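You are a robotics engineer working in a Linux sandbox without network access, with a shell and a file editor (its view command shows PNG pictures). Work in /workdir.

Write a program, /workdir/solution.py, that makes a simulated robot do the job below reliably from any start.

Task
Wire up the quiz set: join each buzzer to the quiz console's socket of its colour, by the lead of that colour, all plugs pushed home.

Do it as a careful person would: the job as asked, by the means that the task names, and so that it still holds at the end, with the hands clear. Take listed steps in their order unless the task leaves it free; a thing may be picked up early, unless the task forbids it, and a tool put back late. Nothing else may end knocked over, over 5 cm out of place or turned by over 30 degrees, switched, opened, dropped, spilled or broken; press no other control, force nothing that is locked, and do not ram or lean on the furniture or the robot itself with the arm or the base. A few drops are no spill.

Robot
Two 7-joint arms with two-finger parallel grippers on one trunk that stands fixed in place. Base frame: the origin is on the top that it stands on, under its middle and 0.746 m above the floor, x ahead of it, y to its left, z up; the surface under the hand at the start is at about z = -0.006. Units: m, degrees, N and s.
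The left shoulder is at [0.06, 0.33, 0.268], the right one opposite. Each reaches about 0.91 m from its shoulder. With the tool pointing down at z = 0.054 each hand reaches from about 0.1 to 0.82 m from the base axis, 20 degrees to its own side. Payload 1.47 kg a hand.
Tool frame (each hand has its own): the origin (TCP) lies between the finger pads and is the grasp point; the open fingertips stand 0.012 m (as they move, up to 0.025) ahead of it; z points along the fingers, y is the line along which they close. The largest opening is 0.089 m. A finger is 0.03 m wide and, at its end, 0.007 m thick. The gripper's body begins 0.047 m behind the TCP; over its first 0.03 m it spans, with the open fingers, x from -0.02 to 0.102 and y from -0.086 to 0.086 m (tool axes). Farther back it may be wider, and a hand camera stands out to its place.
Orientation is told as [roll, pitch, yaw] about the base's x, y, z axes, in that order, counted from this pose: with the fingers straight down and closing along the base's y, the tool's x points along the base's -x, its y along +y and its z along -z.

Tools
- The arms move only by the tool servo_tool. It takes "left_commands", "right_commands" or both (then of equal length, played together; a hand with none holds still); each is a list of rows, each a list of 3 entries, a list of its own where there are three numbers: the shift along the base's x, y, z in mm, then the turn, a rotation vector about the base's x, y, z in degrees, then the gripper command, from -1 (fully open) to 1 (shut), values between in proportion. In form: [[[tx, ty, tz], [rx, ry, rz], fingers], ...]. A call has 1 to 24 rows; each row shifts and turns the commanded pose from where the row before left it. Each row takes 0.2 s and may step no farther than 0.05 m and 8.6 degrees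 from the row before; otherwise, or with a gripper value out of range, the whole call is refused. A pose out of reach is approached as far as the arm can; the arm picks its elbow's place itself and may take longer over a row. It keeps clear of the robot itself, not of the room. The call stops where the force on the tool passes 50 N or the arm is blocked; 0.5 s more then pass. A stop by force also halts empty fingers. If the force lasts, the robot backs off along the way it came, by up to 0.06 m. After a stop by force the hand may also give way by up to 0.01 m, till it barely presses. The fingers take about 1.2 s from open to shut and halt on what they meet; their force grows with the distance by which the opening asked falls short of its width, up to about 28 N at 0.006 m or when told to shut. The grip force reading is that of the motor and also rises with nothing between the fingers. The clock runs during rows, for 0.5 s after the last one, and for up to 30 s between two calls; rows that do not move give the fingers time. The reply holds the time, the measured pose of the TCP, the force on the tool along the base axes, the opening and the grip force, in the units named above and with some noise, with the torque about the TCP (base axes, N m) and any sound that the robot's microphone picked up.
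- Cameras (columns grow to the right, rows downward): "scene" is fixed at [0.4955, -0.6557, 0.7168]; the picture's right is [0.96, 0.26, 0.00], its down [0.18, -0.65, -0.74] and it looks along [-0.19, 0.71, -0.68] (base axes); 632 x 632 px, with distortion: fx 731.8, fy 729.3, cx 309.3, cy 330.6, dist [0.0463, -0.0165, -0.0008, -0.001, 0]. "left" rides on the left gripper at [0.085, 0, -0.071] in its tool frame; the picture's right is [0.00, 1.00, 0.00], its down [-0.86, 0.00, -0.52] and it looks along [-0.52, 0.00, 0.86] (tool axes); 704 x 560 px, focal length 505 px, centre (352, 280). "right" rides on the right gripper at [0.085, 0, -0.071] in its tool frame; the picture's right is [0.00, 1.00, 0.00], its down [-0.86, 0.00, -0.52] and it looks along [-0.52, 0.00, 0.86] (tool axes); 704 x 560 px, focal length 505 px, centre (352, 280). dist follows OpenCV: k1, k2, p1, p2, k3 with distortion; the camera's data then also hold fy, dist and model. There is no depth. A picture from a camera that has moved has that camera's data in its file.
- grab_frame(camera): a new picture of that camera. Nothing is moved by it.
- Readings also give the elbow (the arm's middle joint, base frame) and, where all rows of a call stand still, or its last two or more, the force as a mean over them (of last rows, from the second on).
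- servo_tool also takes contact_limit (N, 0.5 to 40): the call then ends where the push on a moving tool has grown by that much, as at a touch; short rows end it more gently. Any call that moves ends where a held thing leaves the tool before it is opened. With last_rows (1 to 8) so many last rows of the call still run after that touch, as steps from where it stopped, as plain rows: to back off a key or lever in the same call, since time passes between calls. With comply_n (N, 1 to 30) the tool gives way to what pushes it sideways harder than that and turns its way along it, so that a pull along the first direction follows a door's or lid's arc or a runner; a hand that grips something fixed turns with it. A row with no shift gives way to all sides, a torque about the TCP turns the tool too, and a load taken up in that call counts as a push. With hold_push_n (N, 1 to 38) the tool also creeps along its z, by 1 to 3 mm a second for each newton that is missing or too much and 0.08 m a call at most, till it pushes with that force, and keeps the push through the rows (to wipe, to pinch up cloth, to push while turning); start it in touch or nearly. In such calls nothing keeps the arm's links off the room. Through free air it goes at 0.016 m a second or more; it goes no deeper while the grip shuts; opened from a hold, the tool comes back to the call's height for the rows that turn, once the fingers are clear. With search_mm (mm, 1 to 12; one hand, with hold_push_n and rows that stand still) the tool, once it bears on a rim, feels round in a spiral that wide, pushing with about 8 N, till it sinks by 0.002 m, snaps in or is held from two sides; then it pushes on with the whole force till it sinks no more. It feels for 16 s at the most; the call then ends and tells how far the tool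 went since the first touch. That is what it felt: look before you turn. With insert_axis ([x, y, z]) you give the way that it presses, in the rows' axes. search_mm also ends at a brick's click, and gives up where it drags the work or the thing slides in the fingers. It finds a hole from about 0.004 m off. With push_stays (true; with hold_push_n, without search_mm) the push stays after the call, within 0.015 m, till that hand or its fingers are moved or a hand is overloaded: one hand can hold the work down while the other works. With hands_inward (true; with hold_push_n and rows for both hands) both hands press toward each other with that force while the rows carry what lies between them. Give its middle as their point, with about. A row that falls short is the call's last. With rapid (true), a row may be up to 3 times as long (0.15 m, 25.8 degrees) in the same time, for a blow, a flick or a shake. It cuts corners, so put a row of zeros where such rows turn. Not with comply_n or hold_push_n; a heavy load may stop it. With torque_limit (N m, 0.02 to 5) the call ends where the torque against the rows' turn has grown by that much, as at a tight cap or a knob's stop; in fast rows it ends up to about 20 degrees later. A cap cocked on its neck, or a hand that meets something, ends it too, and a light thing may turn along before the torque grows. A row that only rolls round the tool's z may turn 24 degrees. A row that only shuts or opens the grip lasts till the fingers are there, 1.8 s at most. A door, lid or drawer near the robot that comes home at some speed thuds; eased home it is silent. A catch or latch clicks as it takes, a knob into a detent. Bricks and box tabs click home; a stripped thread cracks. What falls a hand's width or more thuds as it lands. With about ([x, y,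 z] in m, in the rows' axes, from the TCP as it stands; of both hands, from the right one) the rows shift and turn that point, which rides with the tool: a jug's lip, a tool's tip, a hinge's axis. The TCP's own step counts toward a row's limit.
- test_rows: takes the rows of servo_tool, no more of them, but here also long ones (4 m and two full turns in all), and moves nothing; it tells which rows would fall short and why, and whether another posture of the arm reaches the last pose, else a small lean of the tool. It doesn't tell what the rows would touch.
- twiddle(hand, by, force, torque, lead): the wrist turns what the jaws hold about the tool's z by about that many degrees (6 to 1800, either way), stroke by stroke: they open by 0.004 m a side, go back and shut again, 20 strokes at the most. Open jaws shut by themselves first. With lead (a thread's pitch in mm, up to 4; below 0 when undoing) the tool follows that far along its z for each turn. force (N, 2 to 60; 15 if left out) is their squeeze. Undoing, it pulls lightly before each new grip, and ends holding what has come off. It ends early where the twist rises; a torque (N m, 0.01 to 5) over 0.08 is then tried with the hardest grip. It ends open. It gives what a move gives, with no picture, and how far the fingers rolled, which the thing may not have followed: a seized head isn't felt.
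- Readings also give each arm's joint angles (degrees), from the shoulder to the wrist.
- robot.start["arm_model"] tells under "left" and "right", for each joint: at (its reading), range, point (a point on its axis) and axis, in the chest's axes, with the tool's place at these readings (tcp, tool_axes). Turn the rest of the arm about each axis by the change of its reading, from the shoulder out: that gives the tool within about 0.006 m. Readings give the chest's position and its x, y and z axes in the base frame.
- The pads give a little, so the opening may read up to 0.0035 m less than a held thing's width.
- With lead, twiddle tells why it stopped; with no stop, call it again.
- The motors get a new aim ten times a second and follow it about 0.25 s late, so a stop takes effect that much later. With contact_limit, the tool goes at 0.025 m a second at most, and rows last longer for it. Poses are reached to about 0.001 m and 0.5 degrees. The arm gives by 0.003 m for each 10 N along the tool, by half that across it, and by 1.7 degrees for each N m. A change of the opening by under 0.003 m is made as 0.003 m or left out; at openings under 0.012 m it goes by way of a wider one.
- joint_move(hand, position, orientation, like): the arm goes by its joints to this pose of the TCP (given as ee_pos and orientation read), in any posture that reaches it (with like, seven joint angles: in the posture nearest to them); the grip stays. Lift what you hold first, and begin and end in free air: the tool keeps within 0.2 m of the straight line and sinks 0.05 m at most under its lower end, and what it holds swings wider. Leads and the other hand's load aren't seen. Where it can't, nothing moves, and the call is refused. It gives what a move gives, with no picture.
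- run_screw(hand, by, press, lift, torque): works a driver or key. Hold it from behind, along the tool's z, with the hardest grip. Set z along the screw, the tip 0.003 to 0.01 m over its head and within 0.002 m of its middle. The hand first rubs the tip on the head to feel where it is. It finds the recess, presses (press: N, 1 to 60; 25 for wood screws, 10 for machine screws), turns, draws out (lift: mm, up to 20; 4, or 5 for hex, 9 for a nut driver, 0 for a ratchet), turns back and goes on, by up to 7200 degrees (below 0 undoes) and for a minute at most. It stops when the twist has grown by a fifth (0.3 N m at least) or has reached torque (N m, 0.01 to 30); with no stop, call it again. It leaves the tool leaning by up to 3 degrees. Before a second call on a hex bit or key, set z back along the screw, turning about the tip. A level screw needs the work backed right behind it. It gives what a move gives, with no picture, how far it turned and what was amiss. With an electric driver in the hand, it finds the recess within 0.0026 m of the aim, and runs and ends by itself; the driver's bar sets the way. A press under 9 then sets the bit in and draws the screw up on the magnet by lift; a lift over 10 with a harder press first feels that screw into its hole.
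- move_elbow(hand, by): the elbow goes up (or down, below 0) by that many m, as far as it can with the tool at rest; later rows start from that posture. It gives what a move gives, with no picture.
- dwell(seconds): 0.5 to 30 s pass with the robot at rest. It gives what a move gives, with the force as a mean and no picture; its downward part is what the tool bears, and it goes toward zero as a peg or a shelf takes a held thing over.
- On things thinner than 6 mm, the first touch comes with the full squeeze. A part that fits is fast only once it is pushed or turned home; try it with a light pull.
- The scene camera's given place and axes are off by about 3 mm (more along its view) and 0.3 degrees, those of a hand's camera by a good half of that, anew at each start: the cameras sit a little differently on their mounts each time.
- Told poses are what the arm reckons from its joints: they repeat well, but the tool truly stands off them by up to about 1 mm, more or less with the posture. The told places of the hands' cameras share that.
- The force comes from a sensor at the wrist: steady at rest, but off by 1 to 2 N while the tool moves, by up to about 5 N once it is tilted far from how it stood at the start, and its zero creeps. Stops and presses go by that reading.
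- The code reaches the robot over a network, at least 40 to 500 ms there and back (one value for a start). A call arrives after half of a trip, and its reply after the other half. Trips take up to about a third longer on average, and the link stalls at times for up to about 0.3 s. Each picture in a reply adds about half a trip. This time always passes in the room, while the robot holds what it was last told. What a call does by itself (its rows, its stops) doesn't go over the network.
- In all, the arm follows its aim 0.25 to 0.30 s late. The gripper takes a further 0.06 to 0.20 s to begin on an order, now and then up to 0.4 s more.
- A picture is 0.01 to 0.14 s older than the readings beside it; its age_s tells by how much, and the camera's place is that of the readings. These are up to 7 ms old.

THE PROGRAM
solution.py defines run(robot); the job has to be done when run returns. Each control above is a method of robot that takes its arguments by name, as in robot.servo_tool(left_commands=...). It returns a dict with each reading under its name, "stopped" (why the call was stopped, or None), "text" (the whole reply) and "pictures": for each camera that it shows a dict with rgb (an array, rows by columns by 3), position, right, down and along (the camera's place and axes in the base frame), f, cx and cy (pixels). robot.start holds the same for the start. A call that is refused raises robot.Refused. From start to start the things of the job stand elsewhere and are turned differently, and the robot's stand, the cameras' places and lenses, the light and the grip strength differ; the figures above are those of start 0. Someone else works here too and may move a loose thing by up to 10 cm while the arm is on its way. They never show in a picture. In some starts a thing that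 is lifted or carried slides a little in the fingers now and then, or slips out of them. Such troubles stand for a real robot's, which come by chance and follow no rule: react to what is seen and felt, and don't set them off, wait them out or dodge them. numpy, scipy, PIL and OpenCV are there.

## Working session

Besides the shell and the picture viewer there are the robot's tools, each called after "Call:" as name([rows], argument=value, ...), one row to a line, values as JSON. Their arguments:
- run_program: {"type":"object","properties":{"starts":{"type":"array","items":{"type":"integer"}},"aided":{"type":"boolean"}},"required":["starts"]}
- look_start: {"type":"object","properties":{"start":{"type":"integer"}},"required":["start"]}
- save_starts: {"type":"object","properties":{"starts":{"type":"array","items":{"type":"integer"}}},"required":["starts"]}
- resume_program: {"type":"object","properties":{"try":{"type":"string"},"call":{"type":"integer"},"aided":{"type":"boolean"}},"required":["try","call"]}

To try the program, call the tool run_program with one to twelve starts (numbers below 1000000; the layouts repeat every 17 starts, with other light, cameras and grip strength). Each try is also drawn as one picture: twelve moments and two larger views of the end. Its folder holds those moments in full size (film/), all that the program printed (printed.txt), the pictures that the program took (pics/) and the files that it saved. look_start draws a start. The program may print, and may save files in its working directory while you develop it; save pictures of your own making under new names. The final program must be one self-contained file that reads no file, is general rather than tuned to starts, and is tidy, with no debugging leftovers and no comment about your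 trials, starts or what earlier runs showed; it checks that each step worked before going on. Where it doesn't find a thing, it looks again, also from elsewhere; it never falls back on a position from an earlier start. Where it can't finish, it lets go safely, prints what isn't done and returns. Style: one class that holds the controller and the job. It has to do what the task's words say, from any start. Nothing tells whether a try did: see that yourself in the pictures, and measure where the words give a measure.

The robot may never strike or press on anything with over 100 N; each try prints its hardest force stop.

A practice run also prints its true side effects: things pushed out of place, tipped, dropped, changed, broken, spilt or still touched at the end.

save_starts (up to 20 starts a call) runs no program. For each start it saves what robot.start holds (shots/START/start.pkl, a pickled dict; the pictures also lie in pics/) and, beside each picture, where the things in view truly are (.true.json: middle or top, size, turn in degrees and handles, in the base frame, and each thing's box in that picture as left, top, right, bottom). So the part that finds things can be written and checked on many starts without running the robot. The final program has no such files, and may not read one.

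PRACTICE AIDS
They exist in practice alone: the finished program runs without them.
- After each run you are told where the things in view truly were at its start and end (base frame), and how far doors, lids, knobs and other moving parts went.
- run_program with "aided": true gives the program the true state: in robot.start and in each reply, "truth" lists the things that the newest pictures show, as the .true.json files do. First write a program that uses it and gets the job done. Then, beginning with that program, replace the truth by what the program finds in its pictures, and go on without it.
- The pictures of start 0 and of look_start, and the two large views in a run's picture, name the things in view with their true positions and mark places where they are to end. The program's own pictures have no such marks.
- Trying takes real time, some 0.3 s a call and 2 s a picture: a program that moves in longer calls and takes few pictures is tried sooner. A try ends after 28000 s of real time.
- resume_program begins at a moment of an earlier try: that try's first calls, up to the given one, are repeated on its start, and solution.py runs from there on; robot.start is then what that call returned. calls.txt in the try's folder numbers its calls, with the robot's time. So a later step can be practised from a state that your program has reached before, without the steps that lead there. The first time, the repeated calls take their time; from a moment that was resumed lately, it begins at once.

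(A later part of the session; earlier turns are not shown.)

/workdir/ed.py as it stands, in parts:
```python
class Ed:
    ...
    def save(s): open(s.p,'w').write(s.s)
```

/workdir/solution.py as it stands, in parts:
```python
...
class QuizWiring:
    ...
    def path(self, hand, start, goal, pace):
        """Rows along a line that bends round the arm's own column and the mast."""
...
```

View /workdir/runs/030_start1077/film.png

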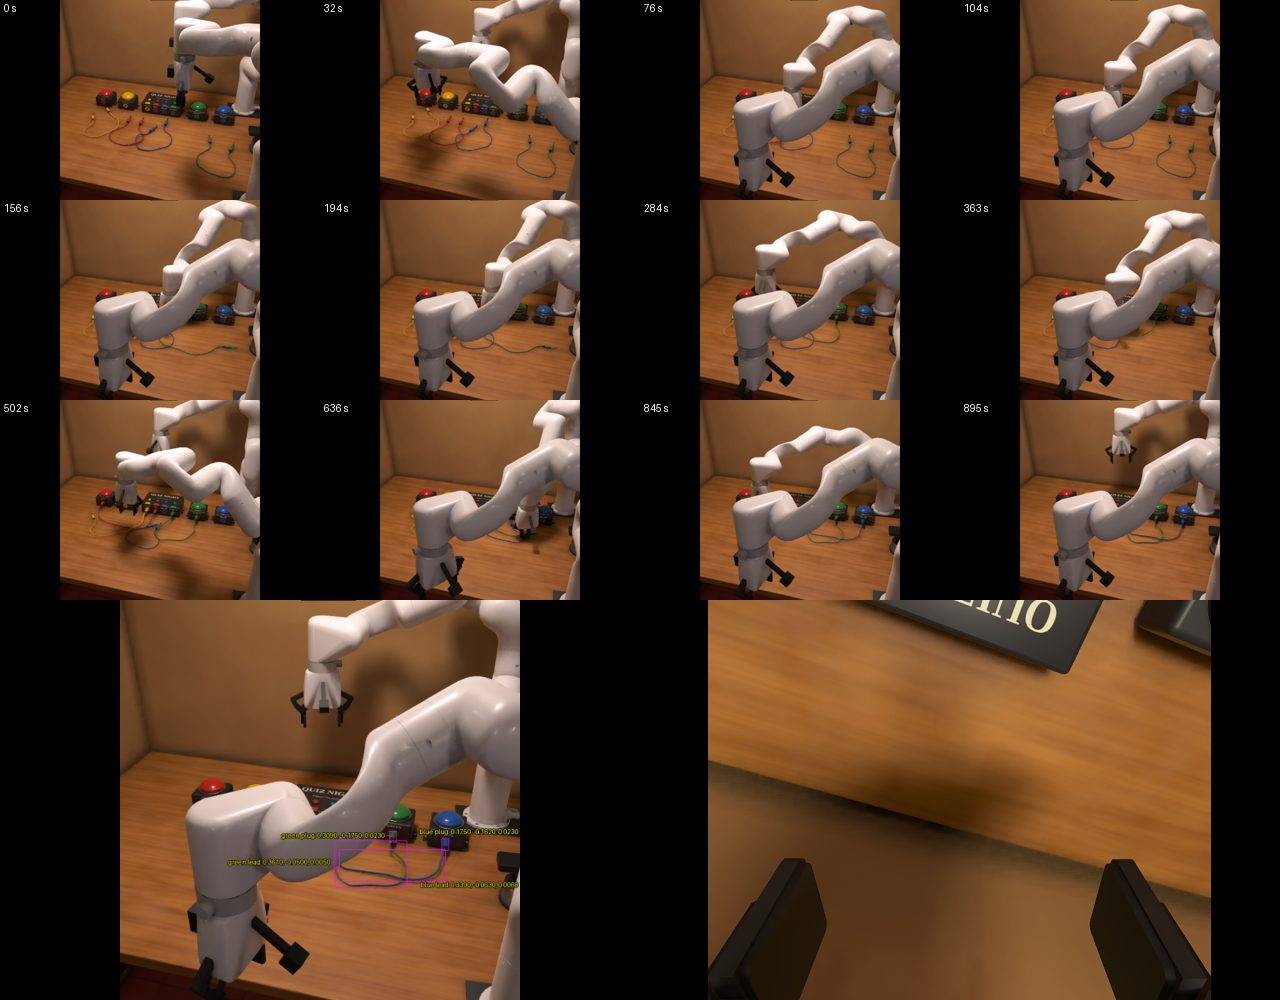

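```bash
cd /workdir; ls runs/030_start1077 runs/030_start1077/film; ls runs/030_start1077/pics | tail -30; tail -25 runs/030_start1077/calls.txt | cut -c1-200
```

```text
runs/030_start1077:
calls.txt
film
film.png
pics
printed.txt
solution.py

runs/030_start1077/film:
00_0s.png
01_32s.png
02_76s.png
03_104s.png
04_156s.png
05_194s.png
06_284s.png
07_363s.png
08_502s.png
09_636s.png
10_845s.png
11_895s.png
380_right.json
380_right.png
394_right.json
394_right.png
397_left.json
397_left.png
404_left.json
404_left.png
426_left.json
426_left.png
431_left.json
431_left.png
442_left.json
442_left.png
446_left.json
446_left.png
449_right.json
449_right.png
457_right.json
457_right.png
485_left.json
485_left.png
487_left.json
487_left.png
490_right.json
490_right.png
494_right.json
494_right.png
496_right.json
496_right.png
423 857.1 s servo_tool
424 858.2 s servo_tool
425 859.3 s servo_tool
426 860.5 s servo_tool
427 861.6 s servo_tool
428 862.7 s servo_tool
429 863.8 s servo_tool
430 864.9 s servo_tool
431 866.7 s servo_tool
432 868.4 s servo_tool
433 869.4 s move_elbow
434 871.9 s servo_tool
435 877.2 s servo_tool
436 877.5 s grab_frame
437 879.2 s servo_tool
438 879.5 s grab_frame
439 884.0 s servo_tool
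440 886.1 s servo_tool
441 886.4 s grab_frame
442 888.6 s servo_tool
443 889.8 s move_elbow
444 890.0 s grab_frame
445 892.1 s servo_tool
446 892.4 s grab_frame
447 895.1 s servo_tool
```

```bash
cd /workdir && cat > lastpics.py <<'E'
import sys,glob,os
from PIL import Image,ImageDraw
out,run,n=sys.argv[1],int(sys.argv[2]),int(sys.argv[3])
starts=sys.argv[4:]
W,H=422,336
im=Image.new('RGB',(W*n,H*len(starts)))
for r,s in enumerate(starts):
    fs=sorted(glob.glob(f'runs/{run:03d}_start{s}/pics/*.png'))
    fs=[f for f in fs if 'scene' not in f][-n:]
    for c,f in enumerate(fs):
        p=Image.open(f).convert('RGB').resize((W,H),Image.LANCZOS).point(lambda v:int(255*(v/255)**0.7))
        ImageDraw.Draw(p).text((4,4),f'{s} {os.path.basename(f)}',fill=(255,255,255))
        im.paste(p,(c*W,r*H))
im.save(out)
E
python3 lastpics.py view/f1.png 30 5 1077 1073 1074; python3 lastpics.py view/f2.png 30 5 1078 1079 1080;  python3 lastpics.py view/f3.png 30 5 1081 1076; grep -n "def " solution.py | sed -n '60,140p'
```

```text
572:def purity(view, colour):
576:def held_axes(dips):
581:def fit_held(view, colour, pose, front, dip, scale):
590:    def scorer(blur):
595:        def score(rows, parts=("back", "front", "collar"), others=1.0):
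611:def cord_on_pin(view, pose, front, dip, scale):
623:def new_socket(colour, box, place, yaw):
641:    def __init__(self, robot):
667:    def pose(self, hand):
675:    def force(self, hand):
678:    def flange(self, hand, pose):
682:    def wrist(self, hand, pose):
687:    def winding(self, hand, pose):
691:    def strain(self, hand, pose):
703:    def has_room(self, hand, pose, elbow):
720:    def windings(self, hand, pose):
728:    def send(self, hand, steps, **options):
739:    def path(self, hand, start, goal, pace):
757:    def move(self, hand, *goals, pace=0.045, rest=0, **options):
767:    def settle(self, hand, goal):
774:    def cross_over(self, hand, goal, **options):
783:    def travel(self, hand, goal, **options):
787:    def set_fingers(self, hand, opening):
792:    def cramped(self, point):
795:    def tuck_elbow(self, hand):
802:    def wound_up(self, hand):
806:    def unwind(self, hand):
814:    def parked(self, hand, spot):
818:    def park(self, hand):
827:    def set_row(self, origin, yaw):
846:    def picture(self, camera):
851:    def viewpoints(self, hand, targets, distance, slant):
868:    def look_at(self, targets, distance, slant, hands=HANDS):
878:    def look_from(self, hand, pose, opening):
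886:    def note_domes(self, views):
897:    def dome(self, colour):
901:    def along_row(self, point):
904:    def row_point(self, along, ahead, height):
907:    def find_row(self):
926:    def sight_sockets(self, spot, hands=HANDS, distance=0.22, slant=50 * DEG):
938:    def add_sighting(self, socket, view, place, edge):
947:    def fit_row(self):
963:    def find_sockets(self):
983:    def seen_place(self, socket, hand):
988:    def as_seen(self, hand, point):
993:    def solids(self):
1006:    def collides(self, pose, opening):
1011:    def can_stand(self, hand, pose, opening):
1014:    def read_table(self, view):
1027:    def note_plugs(self, view):
1043:        def still_there(plug):
1054:    def open_sockets(self, colour=None):
1057:    def filled_sockets(self):
1060:    def survey(self, thorough):
1071:    def look_along_cords(self):
1078:    def follow_cords(self):
1096:    def spots_to_hold(self, plug, part):
1123:    def mishaps(self, plug, hand, part, middle):
1129:    def stranding(self, plug):
1131:        def room(each):
1135:    def hold_poses(self, hand, spot, yaw, radius):
1149:    def grasps(self, plug, hand, part, backwards=False):
1168:    def aimed(self, grasp, socket, gap, roll):
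1177:    def way_in(self, grasp, socket):
1188:    def detour(self, plug, socket):
1203:    def plan(self, plugs, hands=HANDS):
1220:    def placings(self, grasp):
1240:    def pluggable(self, colour, front, yaw):
1248:    def resting_place(self, grasp):
1270:    def lie(self, grasp):
1278:    def lower(self, hand, pose):
1285:    def pick(self, grasp):
1308:    def brush_aside(self, grasp):
1315:    def holding(self, grasp):
1318:    def let_go(self, hand):
1325:    def rise_clear(self, hand, opening):
1339:    def overlaid(self, plug):
1347:    def dipped(self, pose, way, back, rise, dip):
1353:    def draw_out(self, grasp):
1366:    def shed(self, grasp):
1377:    def lay_down(self, grasp):
```

View /workdir/view/f1.png

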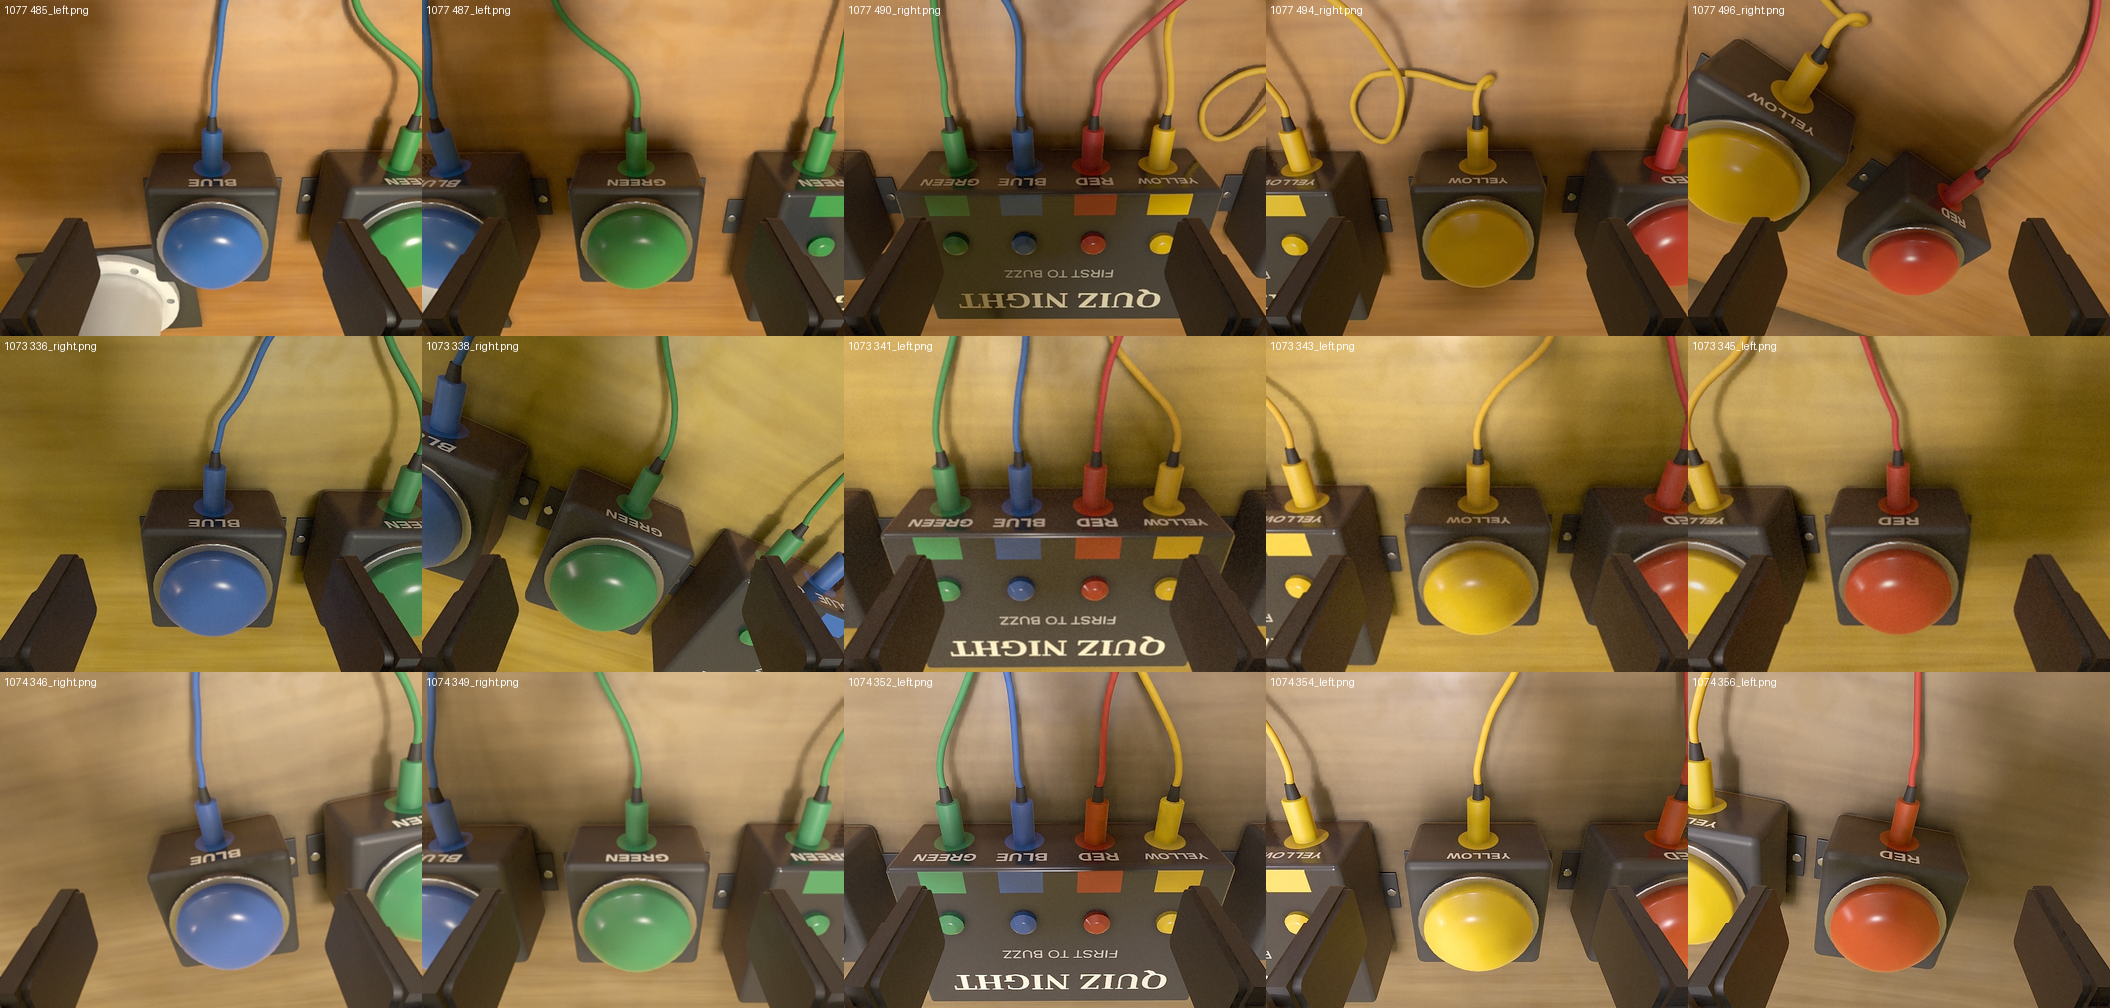

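View /workdir/view/f2.png

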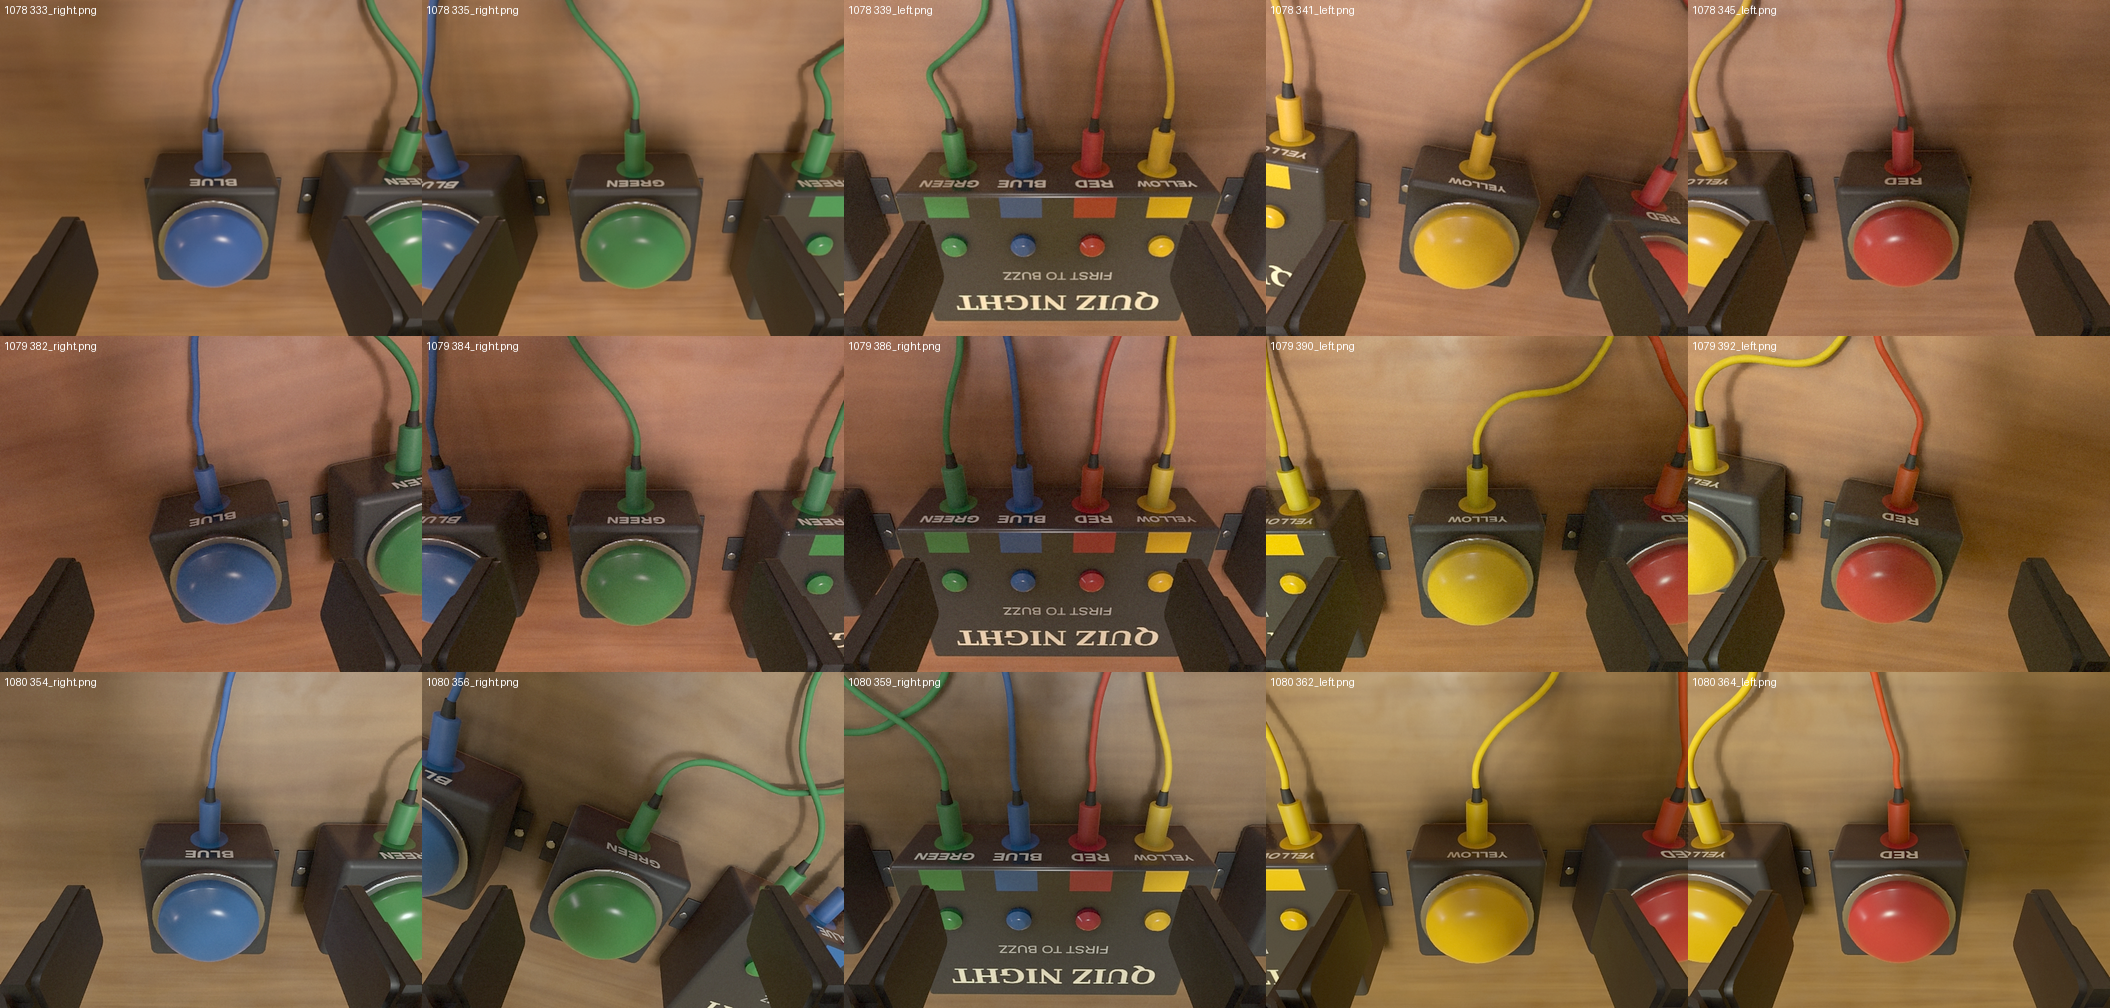

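View /workdir/view/f3.png

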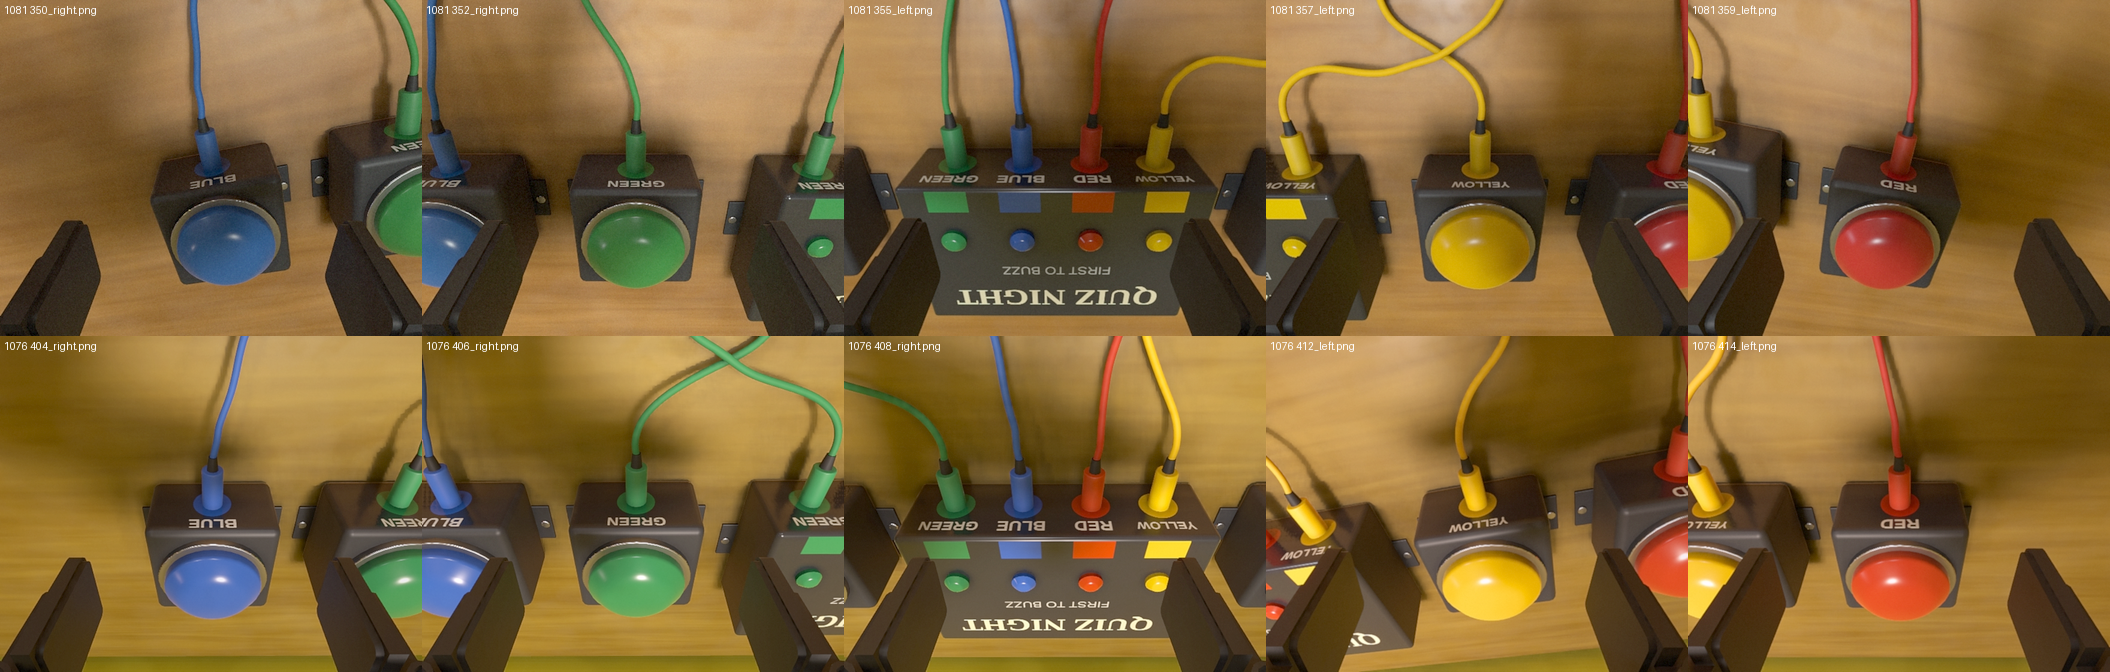

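```bash
cd /workdir && sed -n 620,1130p solution.py
```

```text
# ---------------------------------------------------------------- the job

def new_socket(colour, box, place, yaw):
    """What is known of a socket when it is first seen."""
    return Record(colour=colour, box=box, place=place, yaw=yaw,
                  sightings={},     # for each hand: the latest sights of its disc
                  seen={},          # and the place that they give
                  looked=set(),     # the hands that were sent to look at it
                  missed=[],        # the hands and rolls that didn't get to it
                  filled=False,     # whether a plug is taken to be in it,
                  snapped=False,    # was heard to snap home,
                  pressed=False,    # was pressed from behind
                  checked=False,    # and was seen to be home
                  doubts=0,         # how often that plug couldn't be made out
                  pulls=0)          # how often it was pulled out for a new push


class QuizWiring:
    """Drives both arms and does the job."""

    def __init__(self, robot):
        self.robot = robot
        self.state = robot.start
        arms = robot.start["arm_model"]
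        chest = np.array(robot.start["chest position"])
        self.shoulder = {hand: chest + arms[hand]["point"][0] for hand in HANDS}
        self.wrist_sense = {hand: np.sign(arms[hand]["axis"][6][2]) for hand in HANDS}
        self.opening = dict.fromkeys(HANDS, FULL_OPENING)
        self.table = -0.006                 # the table's height, until it has been seen and then felt
        self.felt_table = {}                # the same as each hand feels it
        self.seen_table = {}                # and as each hand's camera has it
        self.seen_middle = {}               # where each camera has the middle between its fingers
        self.scale = 1.0                    # of the plugs and the console against their usual sizes
        self.row = None                     # a point under the sockets, the way into them, and the room round them
        self.console = None
        self.parking = {}                   # where each hand waits while the other one works
        self.domes, self.sockets, self.plugs = {}, {}, []
        self.setbacks = []                  # grasps that came to nothing
        self.tries_left = 90
        self.picks = 0                      # how often the fingers have been among the leads
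        self.brushed_at = None              # the latest of these times that they came down on something
        self.wavering = 0                   # how many plans in a row have been given up
        self.snapped = False                # whether the latest push was heard to snap home

    # ------------------------------------------------------------ the arms

    def pose(self, hand):
        """The measured pose, with the yaw wound as the wrist is."""
        lean = Rotation.from_euler("xyz", self.state[hand + "_orientation"], degrees=True).as_matrix()
        pose = pose_of(self.state[hand + "_ee_pos"], lean @ TOOL_DOWN)
        wound = np.pi + self.wrist_sense[hand] * self.state[hand + "_joint angles"][6] * DEG
        pose[5] += 2 * np.pi * round((wound - self.winding(hand, pose)) / (2 * np.pi))
        return pose

    def force(self, hand):
        return np.array(self.state[hand + "_contact_force"])

    def flange(self, hand, pose):
        """From the shoulder to where the last joint's axis passes the wrist."""
        return pose[:3] - HAND_LENGTH * tool_axes(pose)[:, 2] - self.shoulder[hand]

    def wrist(self, hand, pose):
        """From the shoulder to the wrist."""
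        pointing, flange = tool_axes(pose)[:, 2], self.flange(hand, pose)
        return flange - WRIST_OFFSET * unit(flange - (flange @ pointing) * pointing)

    def winding(self, hand, pose):
        """The yaw against the arm's own direction; the last joint's travel is from nought to a full turn."""
        return pose[5] - bearing(self.flange(hand, pose))

    def strain(self, hand, pose):
        """How far the elbow must swing to make up for the last joint; infinite where the arm can't go."""
        wrist, flange = self.wrist(hand, pose), self.flange(hand, pose)
        stretch, twist = np.linalg.norm(wrist), self.winding(hand, pose) - np.pi
        swing = max(0.0, abs(twist) - 170 * DEG)
        if stretch > 0.640 or swing > np.interp(stretch, [0.42, 0.52, 0.62], [38, 28, 3]) * DEG:
            return np.inf
        lifted = wrist + UP * max(0.0, self.table + TRAVEL_HEIGHT - pose[2])
        aside = -0.4 * np.sign(twist) * np.sin(swing)
        elbow = placed((elbow_ahead(lifted), aside, 0), self.shoulder[hand], bearing(flange))
        return swing if self.has_room(hand, pose, elbow) else np.inf

    def has_room(self, hand, pose, elbow):
        """Whether an arm stays over the work and clear of its column, the mast and the waiting arm."""
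        axes, other = tool_axes(pose), other_hand(hand)
        camera = pose[:3] + axes @ CAMERA_PLACE
        arm = np.array([self.shoulder[hand], elbow, pose[:3] - HAND_LENGTH * axes[:, 2], pose[:3]])
        if ((arm[1:] @ self.row.outward.T + [[0], [0.02], [0.02]] > self.row.bounds).any()
                or (apart([arm[2], pose[:3] - 0.06 * axes[:, 2], camera], arm[0]) < (0.188, 0.172, 0.137)).any()
                or distance_to_line(np.zeros((1, 2)), arm)[0] < 0.1):
            return False
        if apart(pose, (0, 0)) < 0.22 and any(meets(solid, hand_points(0.026, pose), 0.004) for solid in MAST):
            return False
        if other not in self.parking:
            return True
        waiting = np.array([self.shoulder[other], self.parking[other]])
        return ((distance_to_line(np.vstack([arm[1:], camera]), waiting) > (0.2, 0.17, 0.17, 0.13)).all()
                and distance_to_line(waiting[1:], arm)[0] > 0.2)

    def windings(self, hand, pose):
        """The pose with each winding of the wrist that reaches it, and the cost of that."""
        now = self.winding(hand, self.pose(hand))
        for turns in (-1, 0, 1, 2):
            wound = np.array([*pose[:5], wrap(pose[5]) + 2 * np.pi * turns])
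            if abs(self.winding(hand, wound) - np.pi) < 215 * DEG and np.isfinite(strain := self.strain(hand, wound)):
                yield wound, strain + 0.03 * abs(self.winding(hand, wound) - now)

    def send(self, hand, steps, **options):
        """Plays rows of (shift, turn); tells whether they ran to their end."""
        fingers = float(np.clip(1 - 2 * self.opening[hand] / FULL_OPENING, -1, 1))
        rows = [[(1000 * step[:3]).tolist(), (step[3:] / DEG).tolist(), fingers] for step in steps]
        for first in range(0, len(rows), 24):
            self.state = self.robot.servo_tool(**{hand + "_commands": rows[first:first + 24]}, **options)
            self.snapped |= "snap" in str(self.state.get("heard"))
            if self.state["stopped"]:
                return False
        return True

    def path(self, hand, start, goal, pace):
        """Rows along a line that bends round the arm's own column and the mast."""
        count = int(max(1, np.linalg.norm(goal[:3] - start[:3]) / pace, abs(goal[5] - start[5]) / ROW_TURN))
        ends = self.winding(hand, start), self.winding(hand, goal)
        while True:
            poses = np.linspace(start, goal, count + 1)
            for pose, winding in zip(poses[1:-1], np.linspace(*ends, count + 1)[1:-1]):
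                for centre, room in ((self.shoulder[hand][:2], 0.38), (np.zeros(2), 0.18)):
                    room = min(room, apart(start, centre), apart(goal, centre))
                    pose[:2] = centre + (pose[:2] - centre) * max(1.0, room / apart(pose, centre))
                pose[5] += winding - self.winding(hand, pose)
            axes = Rotation.from_matrix([tool_axes(pose) for pose in poses])
            steps = np.hstack([np.diff(poses[:, :3], axis=0), (axes[1:] * axes[:-1].inv()).as_rotvec()])
            longest_shift, widest_turn = np.linalg.norm(steps.reshape(-1, 2, 3), axis=2).max(axis=0)
            if longest_shift <= pace and widest_turn < ROW_TURN:
                return list(steps)
            count += 1

    def move(self, hand, *goals, pace=0.045, rest=0, **options):
        """Goes through the poses in turn; tells whether it got to the last one."""
        steps, start = [], self.pose(hand)
        for goal in goals:
            steps += [np.zeros(6)] * bool(steps) + self.path(hand, start, goal, pace)
            start = goal
        finished = self.send(hand, steps + [np.zeros(6)] * rest, **options)
        miss = self.pose(hand) - goals[-1]
        return finished and np.linalg.norm(miss[:3]) < 0.005 and np.linalg.norm(miss[3:]) < 3 * DEG

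    def settle(self, hand, goal):
        """A short move that is made once more if it ends off the mark."""
        arrived = self.move(hand, goal, pace=0.01, rest=1)
        if arrived and np.linalg.norm(self.pose(hand)[:3] - goal[:3]) > 0.0008:
            arrived = self.move(hand, goal, pace=0.01, rest=1)
        return arrived

    def cross_over(self, hand, goal, **options):
        """Goes up, across above the boxes and down; tells whether it got there."""
        start, height = self.pose(hand), self.table + TRAVEL_HEIGHT
        stops = [at_level(end, height) for end in (start, goal) if height - end[2] > 0.006]
        if self.move(hand, *stops, goal, rest=1, **options):
            return True
        free = not self.state["stopped"] and np.linalg.norm(self.force(hand)) < 12
        return free and np.linalg.norm((self.pose(hand) - goal)[:3]) < 0.02 and self.move(hand, goal, pace=0.01, rest=1)

    def travel(self, hand, goal, **options):
        self.park(other_hand(hand))
        return self.cross_over(hand, goal, **options)

    def set_fingers(self, hand, opening):
        self.opening[hand] = opening
        self.send(hand, [np.zeros(6)])
        return self.state[hand + "_grip_width"]

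    def cramped(self, point):
        return (self.row.outward @ point > self.row.bounds - 0.09).any()

    def tuck_elbow(self, hand):
        """Brings an elbow that has swung out back over its arm, the sooner where it has little room."""
        pose, elbow = self.pose(hand), np.array(self.state[hand + "_elbow"])
        swing = abs(unit(np.cross(self.wrist(hand, pose), elbow - self.shoulder[hand]))[2])
        if swing > (0.14 if self.cramped(elbow) else 0.33) and self.strain(hand, pose) == 0:
            self.state = self.robot.move_elbow(hand=hand, by=0.2)

    def wound_up(self, hand):
        """Whether the first and third joints have turned far against each other."""
        return abs(self.state[hand + "_joint angles"][2]) > 115

    def unwind(self, hand):
        """Changes to the posture that has the same elbow and hand, with those two joints half a turn back."""
        first, second, third, *rest = self.state[hand + "_joint angles"]
        like = [first - float(np.copysign(180, first)), -second, third - float(np.copysign(180, third)), *rest]
        with suppress(self.robot.Refused):
            self.state = self.robot.joint_move(hand=hand, position=list(self.state[hand + "_ee_pos"]),
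                                               orientation=list(self.state[hand + "_orientation"]), like=like)

    def parked(self, hand, spot):
        winding = np.clip(self.winding(hand, self.pose(hand)), 40 * DEG, 320 * DEG)
        return np.array([*spot[:2], self.table + PARKING_HEIGHT, 0, 0, winding + bearing(spot - self.shoulder[hand])])

    def park(self, hand):
        """Takes an arm out of the other one's way, and unwinds it there."""
        if hand in self.parking and apart(self.pose(hand), self.parking[hand]) > 0.015:
            self.tuck_elbow(hand)
            if self.cross_over(hand, self.parked(hand, self.parking[hand])):
                self.tuck_elbow(hand)
                if self.wound_up(hand):
                    self.unwind(hand)

    def set_row(self, origin, yaw):
        """Notes the row of boxes, how far behind and beside it the arms may go, and where they wait.

        An arm with little room waits farther out: its upper arm then stands upright, so its elbow can't swing aside.
        """
        outward = heading(yaw + np.array([0, 90, -90]) * DEG)
        domes = np.array([self.dome(colour) for colour in self.domes])
        bounds = np.array([origin @ outward[0], *(domes @ outward[1:].T).max(axis=0)]) + ELBOW_ROOM
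        bounds = np.max([bounds, *(outward @ shoulder + 0.01 for shoulder in self.shoulder.values())], axis=0)
        self.row, self.parking = Record(origin=origin * [1, 1, 0], yaw=yaw, outward=outward, bounds=bounds), {}
        for hand, side in zip(HANDS, (1, -1)):
            reach = 0.48 if self.cramped(self.shoulder[hand]) else 0.42
            for spot in self.shoulder[hand] + reach * heading(side * np.arange(25, -30, -1) * DEG):
                if self.strain(hand, self.parked(hand, spot)) == 0:
                    self.parking[hand] = spot
                    break

    # ------------------------------------------------------------ looking

    def picture(self, camera):
        view = make_view(self.robot.grab_frame(camera=camera)["pictures"][camera])
        view.hand = camera
        return view

    def viewpoints(self, hand, targets, distance, slant):
        """Poses that aim the camera at each target, facing the row as squarely as they can, and their cost."""
        best, yaw = (np.inf, None), self.row.yaw
        swings = np.array([0, -12, 12, -25, 25, -40, 40, -55, 55]) * DEG
        for swing, lean in product(swings, (slant, max(slant, 40 * DEG))):
            tilt = heading(yaw + swing + np.pi / 2) * (CAMERA_SLANT - lean)
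            axes = tool_axes([0, 0, 0, *tilt[:2], yaw + swing])
            offset = distance * (UP * np.cos(lean) - heading(yaw + swing) * np.sin(lean)) - axes @ CAMERA_PLACE
            poses = [np.array([*(target + offset), *tilt[:2], yaw + swing]) for target in targets]
            for first, cost in self.windings(hand, poses[0]):
                wound = [np.array([*pose[:5], first[5]]) for pose in poses]
                cost += 2 * sum(self.strain(hand, pose) for pose in wound) + 0.5 * abs(swing) + lean - slant
                cost += 1.5 * abs(np.linalg.norm(self.flange(hand, first)) - 0.45)
                if cost < best[0]:
                    best = cost, wound
        return best

    def look_at(self, targets, distance, slant, hands=HANDS):
        """A picture of each target by the hand that gets there best; it aims nearer the row's middle if it must."""
        inward = unit((self.row.origin - targets[0]) * [1, 1, 0] + 1e-9)
        for shift in np.outer((0.0, 0.05, 0.1), inward):
            (_, poses), hand = min(((self.viewpoints(hand, targets + shift, distance, slant), hand) for hand in hands),
                                   key=lambda each: each[0][0])
            if poses:
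                return [self.look_from(hand, pose, FULL_OPENING) for pose in poses]
        return []

    def look_from(self, hand, pose, opening):
< truncated lines 260-272 >
...r) for colour in self.domes])
            centre = places.mean(axis=0)
            way = np.cross(np.linalg.svd(places - centre)[2][0], UP)
            way *= np.sign(way @ centre)
            self.set_row(centre - DOME_SETBACK * way, bearing(way))

    def dome(self, colour):
        places = np.array(self.domes[colour])
        return places[apart(places[:, None], places).sum(axis=1).argmin()]

    def along_row(self, point):
        return (point - self.row.origin) @ heading(self.row.yaw + np.pi / 2)

    def row_point(self, along, ahead, height):
        return placed((-ahead, along, height), self.row.origin + UP * self.table, self.row.yaw)

    def find_row(self):
        """Finds the four buzzers by their buttons, and so the row that the boxes stand in."""
        self.note_domes(make_view(self.state["pictures"][camera]) for camera in ("right", "left", "scene"))
        for pitch, hand in product((20 * DEG, -15 * DEG), HANDS):
            if len(self.domes) < 2:
                pose = self.pose(hand)
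                self.move(hand, np.array([*pose[:2], 0.38, *heading(pose[5] + np.pi / 2)[:2] * pitch, pose[5]]))
                self.note_domes([self.picture(hand), self.picture("scene")])
        for beyond, distance in ((0.05, 0.36), (0.3, 0.42), (0.0, 0.28)):
            if 2 <= len(self.domes) < 4:
                spread = [self.along_row(self.dome(colour)) for colour in self.domes]
                ends = [self.row_point(along, -DOME_SETBACK, DOME_HEIGHT)
                        for along in (min(spread) - beyond, max(spread) + beyond)]
                for end in sorted(ends, key=np.linalg.norm):
                    if len(self.domes) < 4:
                        self.note_domes(self.look_at([end], distance, 30 * DEG) + [self.picture("scene")])
        if len(self.domes) < 4:
            raise RuntimeError("not all four buzzers were found")

    def sight_sockets(self, spot, hands=HANDS, distance=0.22, slant=50 * DEG):
        """Looks at the sockets round a spot from two places and works out where they are."""
        aside = 0.045 * heading(self.row.yaw + np.pi / 2)
        for view in self.look_at([spot - aside, spot + aside], distance, slant, hands):
            for colour, place, edge in find_discs(view, self.table):
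                if abs((place - self.row.origin) @ heading(self.row.yaw)) < 0.06:
                    box = "buzzer" if apart(place, self.dome(colour)) < 0.08 else "console"
                    socket = self.sockets.setdefault((colour, box), new_socket(colour, box, place, self.row.yaw))
                    if not socket.seen or apart(place, socket.place) < 0.025:
                        self.add_sighting(socket, view, place, edge)
        self.fit_row()

    def add_sighting(self, socket, view, place, edge):
        sightings = socket.sightings.setdefault(view.hand, [])
        sightings[:] = sightings[-2:] + [(view.eye, edge)]
        if max(np.linalg.norm(eye - view.eye) for eye, _ in sightings) > 0.04:
            centre, yaw, radius, misfit = fit_disc(sightings, place, self.row.yaw)
            if misfit < 0.0007 and 0.85 < radius / DISC_RADIUS < 1.2 and abs(yaw - self.row.yaw) < 30 * DEG:
                socket.place = socket.seen[view.hand] = centre
                socket.yaw, socket.radius = yaw, radius

    def fit_row(self):
        """The console's direction and size, and the table's height, from the sockets measured so far."""
        console = [socket for socket in self.sockets.values() if socket.box == "console" and socket.seen]
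        for hand in HANDS:
            places = sorted((socket.seen[hand] for socket in console if hand in socket.seen), key=self.along_row)
            if len(places) == 4:
                self.scale = apart(places[0], places[3]) / (3 * SOCKET_PITCH)
                yaw = self.row.yaw + wrap(bearing(places[3] - places[0]) - np.pi / 2 - self.row.yaw)
                self.console = Record(origin=np.mean(places, axis=0), yaw=yaw)
            if heights := [socket.seen[hand][2] for socket in self.sockets.values() if hand in socket.seen]:
                self.seen_table[hand] = np.median(heights) - SOCKET_HEIGHT * self.scale
        for socket in console if self.console else ():
            socket.yaw = self.console.yaw
        if self.seen_table and not self.felt_table:
            self.table = np.mean(list(self.seen_table.values()))

    def find_sockets(self):
        """Measures all eight sockets: between the buzzers first, then at each one and past the row's ends."""
        stations = np.sort([self.along_row(self.dome(colour)) for colour in COLOURS])
        between = (stations[1:] + stations[:-1]) / 2
        for along in between:
            self.sight_sockets(self.row_point(along, 0, SOCKET_HEIGHT))
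        for distance, slant in ((0.19, 56 * DEG), (0.25, 42 * DEG)):
            for colour in COLOURS:
                if not getattr(self.sockets.get((colour, "buzzer")), "seen", None):
                    spot = self.row_point(self.along_row(self.dome(colour)), 0, SOCKET_HEIGHT)
                    self.sight_sockets(spot, HANDS, distance, slant)
            wide = np.diff(stations) > 0.25
            for along in between[wide] if wide.any() else stations[[0, 3]] + [-0.2, 0.2]:
                if not self.console:
                    self.sight_sockets(self.row_point(along, 0, SOCKET_HEIGHT), HANDS, distance + 0.02, slant)
        self.sockets = {key: socket for key, socket in self.sockets.items() if socket.seen}
        if not self.console:
            raise RuntimeError("the console's sockets were not found")
        self.set_row(self.console.origin, self.console.yaw)

    def seen_place(self, socket, hand):
        """Where a socket is according to a hand's camera."""
        height = self.seen_table.get(hand, self.table) + SOCKET_HEIGHT * self.scale
        return socket.seen.get(hand, np.array([*socket.place[:2], height]))

    def as_seen(self, hand, point):
        """Where a point between the fingers is according to that hand's camera."""
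        lower = self.felt_table.get(hand, self.table) - self.seen_table.get(hand, self.table)
        return np.array([point[0], self.seen_middle.get(hand, 0.0), point[2] + lower])

    def solids(self):
        """The boxes, the seated plugs and the mast's foot."""
        size, console = self.scale, self.console
        solids = [Solid(console.origin, console.yaw, (0, 0.128 * size), 0.106 * size, (0, 0.063 * size))]
        for socket in self.sockets.values():
            if socket.box == "buzzer":
                solids += [Solid(socket.place, socket.yaw, (0, 0.087 * size), 0.043 * size, (0, 0.055 * size)),
                           Solid(socket.place, socket.yaw, (0.008, 0.079 * size), 0.036 * size, (0, 0.082 * size))]
            if socket.filled:
                solids.append(Solid(socket.place, socket.yaw, (-0.04 * size, 0), 0.0075 * size,
                                    (0.02 * size, 0.036 * size)))
        return [solid._replace(foot=np.array([*solid.foot[:2], self.table])) for solid in solids] + MAST[:2]

    def collides(self, pose, opening):
        """Whether the hand would meet any of these on its way down to a pose."""
        points = hand_points(opening, pose)
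        return any(meets(solid, points, 0.003) for solid in self.solids() if apart(solid.foot, pose) < 0.3)

    def can_stand(self, hand, pose, opening):
        return np.isfinite(self.strain(hand, pose)) and not self.collides(pose, opening)

    def read_table(self, view):
        """Adds to a hand's picture what each pixel shows."""
        pose, table = self.pose(view.hand), self.seen_table.get(view.hand, self.table)
        solids = [placed(block(length, (-half, half), heights), [*foot[:2], table], yaw)
                  for foot, yaw, length, half, heights in self.solids()]
        fingers = pose[:3] + hand_blocks(self.state[view.hand + "_grip_width"])[2:] @ tool_axes(pose).T
        view.span = 0.01 * view.focal / np.linalg.norm(at_height(view, view.middle, table) - view.eye)
        view.hidden = covered(view, solids, 2) | covered(view, fingers, 8)
        view.maps = colour_maps(view, view.hidden, view.span)
        view.things = np.max([view.maps[colour] for colour in COLOURS], axis=0) * ~view.hidden
        view.table = table
        return view

    def note_plugs(self, view):
        """Renews what is known of the loose plugs in a picture's field."""
        self.read_table(view)
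        view.eye = view.eye - self.seen_middle.get(view.hand, 0.0) * tool_axes(self.pose(view.hand))[:, 1]
        found = []
        for colour in COLOURS:
            plugs = [plug for plug in find_plugs(view, colour, view.table, self.scale)
                     if -0.62 < (plug.front - self.row.origin) @ heading(self.row.yaw) < 0.15]
            found += plugs[:len(self.open_sockets(colour))]
        for plug in found:
            same = [old for old in self.plugs if (old.colour, old.picks) == (plug.colour, self.picks)
                    and apart(old.front, plug.front) < 0.008 and abs(wrap(old.yaw - plug.yaw)) < 8 * DEG]
            plug.earlier = [seen for old in same for seen in (old, *old.earlier)][:3]
            boot = plug_line(plug, self.scale, -BARREL_LENGTH - BOOT_LENGTH)[0]
            plug.cord, plug.holds, plug.picks = trace_cord(view, plug.colour, boot, plug.yaw + np.pi), {}, self.picks

        def still_there(plug):
            if any(same_plug(new, plug) for new in found):
                return False
            ends = project(view, plug_line(plug, self.scale, 0, -0.04))
            return sample(np.float32(view.hidden), ends, outside=1.0).max() > 0

        known = sorted([*found, *filter(still_there, self.plugs)], key=lambda plug: -min(plug.sureness, 1.4))
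        self.plugs = [plug for colour in COLOURS
                      for plug in [each for each in known if each.colour == colour][:len(self.open_sockets(colour))]]
        return found

    def open_sockets(self, colour=None):
        return [socket for socket in self.sockets.values() if not socket.filled and colour in (None, socket.colour)]

    def filled_sockets(self):
        return [socket for socket in self.sockets.values() if socket.filled]

    def survey(self, thorough):
        """Looks over the table before the row for the plugs that are missing."""
        stations = [(along, 0.13, 0.40, 18) for along in (0.27, 0.0, -0.27)]
        if thorough:
            stations = ([(along, 0.07, 0.27, 35) for along in np.linspace(-0.36, 0.36, 5)]
                        + [(along, 0.33, 0.42, 5) for along in (0.3, 0.0, -0.3)])
        for along, ahead, distance, slant in stations:
            if len(self.plugs) < len(self.open_sockets()):
                for view in self.look_at([self.row_point(along, ahead, 0)], distance, slant * DEG):
                    self.note_plugs(view)

    def look_along_cords(self):
        """Looks from high up at each loose plug and its cord, for more places to take it by."""
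        distance, slant = ((0.42, 6), (0.36, 18), (0.40, -4))[self.tries_left % 3]
        for plug in list(self.plugs):
            for view in self.look_at(plug_line(plug, self.scale, -0.1), distance, slant * DEG):
                self.note_plugs(view)

    def follow_cords(self):
        """Looks for the cords of the loose plugs; one that can't be made out is taken to be where its cord ends."""
        for colour in filter(self.open_sockets, COLOURS):
            sockets = [socket for socket in self.sockets.values() if socket.colour == colour]
            along = np.mean([self.along_row(socket.place) for socket in sockets]) + 0.06 * (self.tries_left % 3 - 1)
            for view in self.look_at([self.row_point(along, 0.12, 0)], 0.4, 15 * DEG):
                cord = longest_cord(self.read_table(view), colour)
                if len(cord) > 16:
                    fast = [socket.place - 0.04 * heading(socket.yaw) for socket in sockets if socket.filled]
                    if apart(cord[[0, -1]], fast[0] if fast else self.row_point(along, 1.0, 0)).argmin() == 0:
                        cord = cord[::-1]
                    yaw = bearing(cord[0] - cord[4])
                    front = cord[0] + (BARREL_LENGTH + BOOT_LENGTH) * heading(yaw)
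                    length = min([CORD_LENGTH] + [0.005 * len(cord) + apart(cord[-1], boot) for boot in fast])
                    yield cord_only(view, colour, front, yaw, cord[:-6], length, 1.0)

    # ------------------------------------------------------------ planning

    def spots_to_hold(self, plug, part):
        """Places for the fingers on a plug's barrel, its pin or its cord, the freest and handiest first."""
        if part not in plug.holds:
            scale, spots = self.scale, []
            others = [other for other in self.plugs if not same_plug(other, plug)]
            if part == "cord":
                low = plug.cord * [1, 1, 0] + UP * (plug.view.table + CORD_RADIUS)
                places = [(0.02 * index, 0.005 * index, low[index - 2:index + 3].mean(axis=0),
                           bearing(low[index - 2] - low[index + 2])) for index in range(3, len(low) - 3, 2)
                          if shows(plug.view, plug.colour, plug.cord[index - 2:index + 3]) > 0.5]
            else:
                stations = (0.020, 0.026) if part == "pin" else (-0.020, -0.0175, -0.024, -0.028)
                places = [(8 * abs(along - stations[0]), 0.0, plug_line(plug, scale, along)[0], plug.yaw)
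                          for along in stations]
            fits = ((0.006, 0), (0.003, 0), (0.003, -0.0015), (0.003, 0.0015))
            for (cost, trail, middle, yaw), (slack, aside) in product(places, fits):
                opening = 2 * (max(RADII[part] * scale, 0.004) + slack)
                middle = middle + aside * heading(yaw + np.pi / 2)
                hanging = any(apart(socket.place, middle) < 0.17 for socket in self.filled_sockets())
                heights = (0.004, 0.011, 0.019, 0.027) if hanging else (0.004, 0.011)
                crowd = crowding(plug, others, scale, middle, yaw, opening, heights)
                cost += 0.1 * (slack < 0.004) + 30 * abs(aside) + crowd / 100 + 2.5 * (crowd > 10)
                spots.append(Record(cost=cost, middle=middle, height=middle[2] - plug.view.table, yaw=yaw,
                                    trail=trail, opening=opening, crowded=crowd > 10))
            plug.holds[part] = spots
        return plug.holds[part]

    def mishaps(self, plug, hand, part, middle):
        """What speaks against a grasp, from those that came to nothing."""
        return sum(grasp.weight * (0.15 + 0.15 * (grasp.hand == hand) + 0.4 * (grasp.part == part == "pin")
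                                   + (apart(grasp.middle, middle) < 0.003))
                   for grasp in self.setbacks if grasp.plug.colour == plug.colour)

    def stranding(self, plug):
        """What speaks against moving a plug before its mate, which might then roll too near an arm's column."""
```

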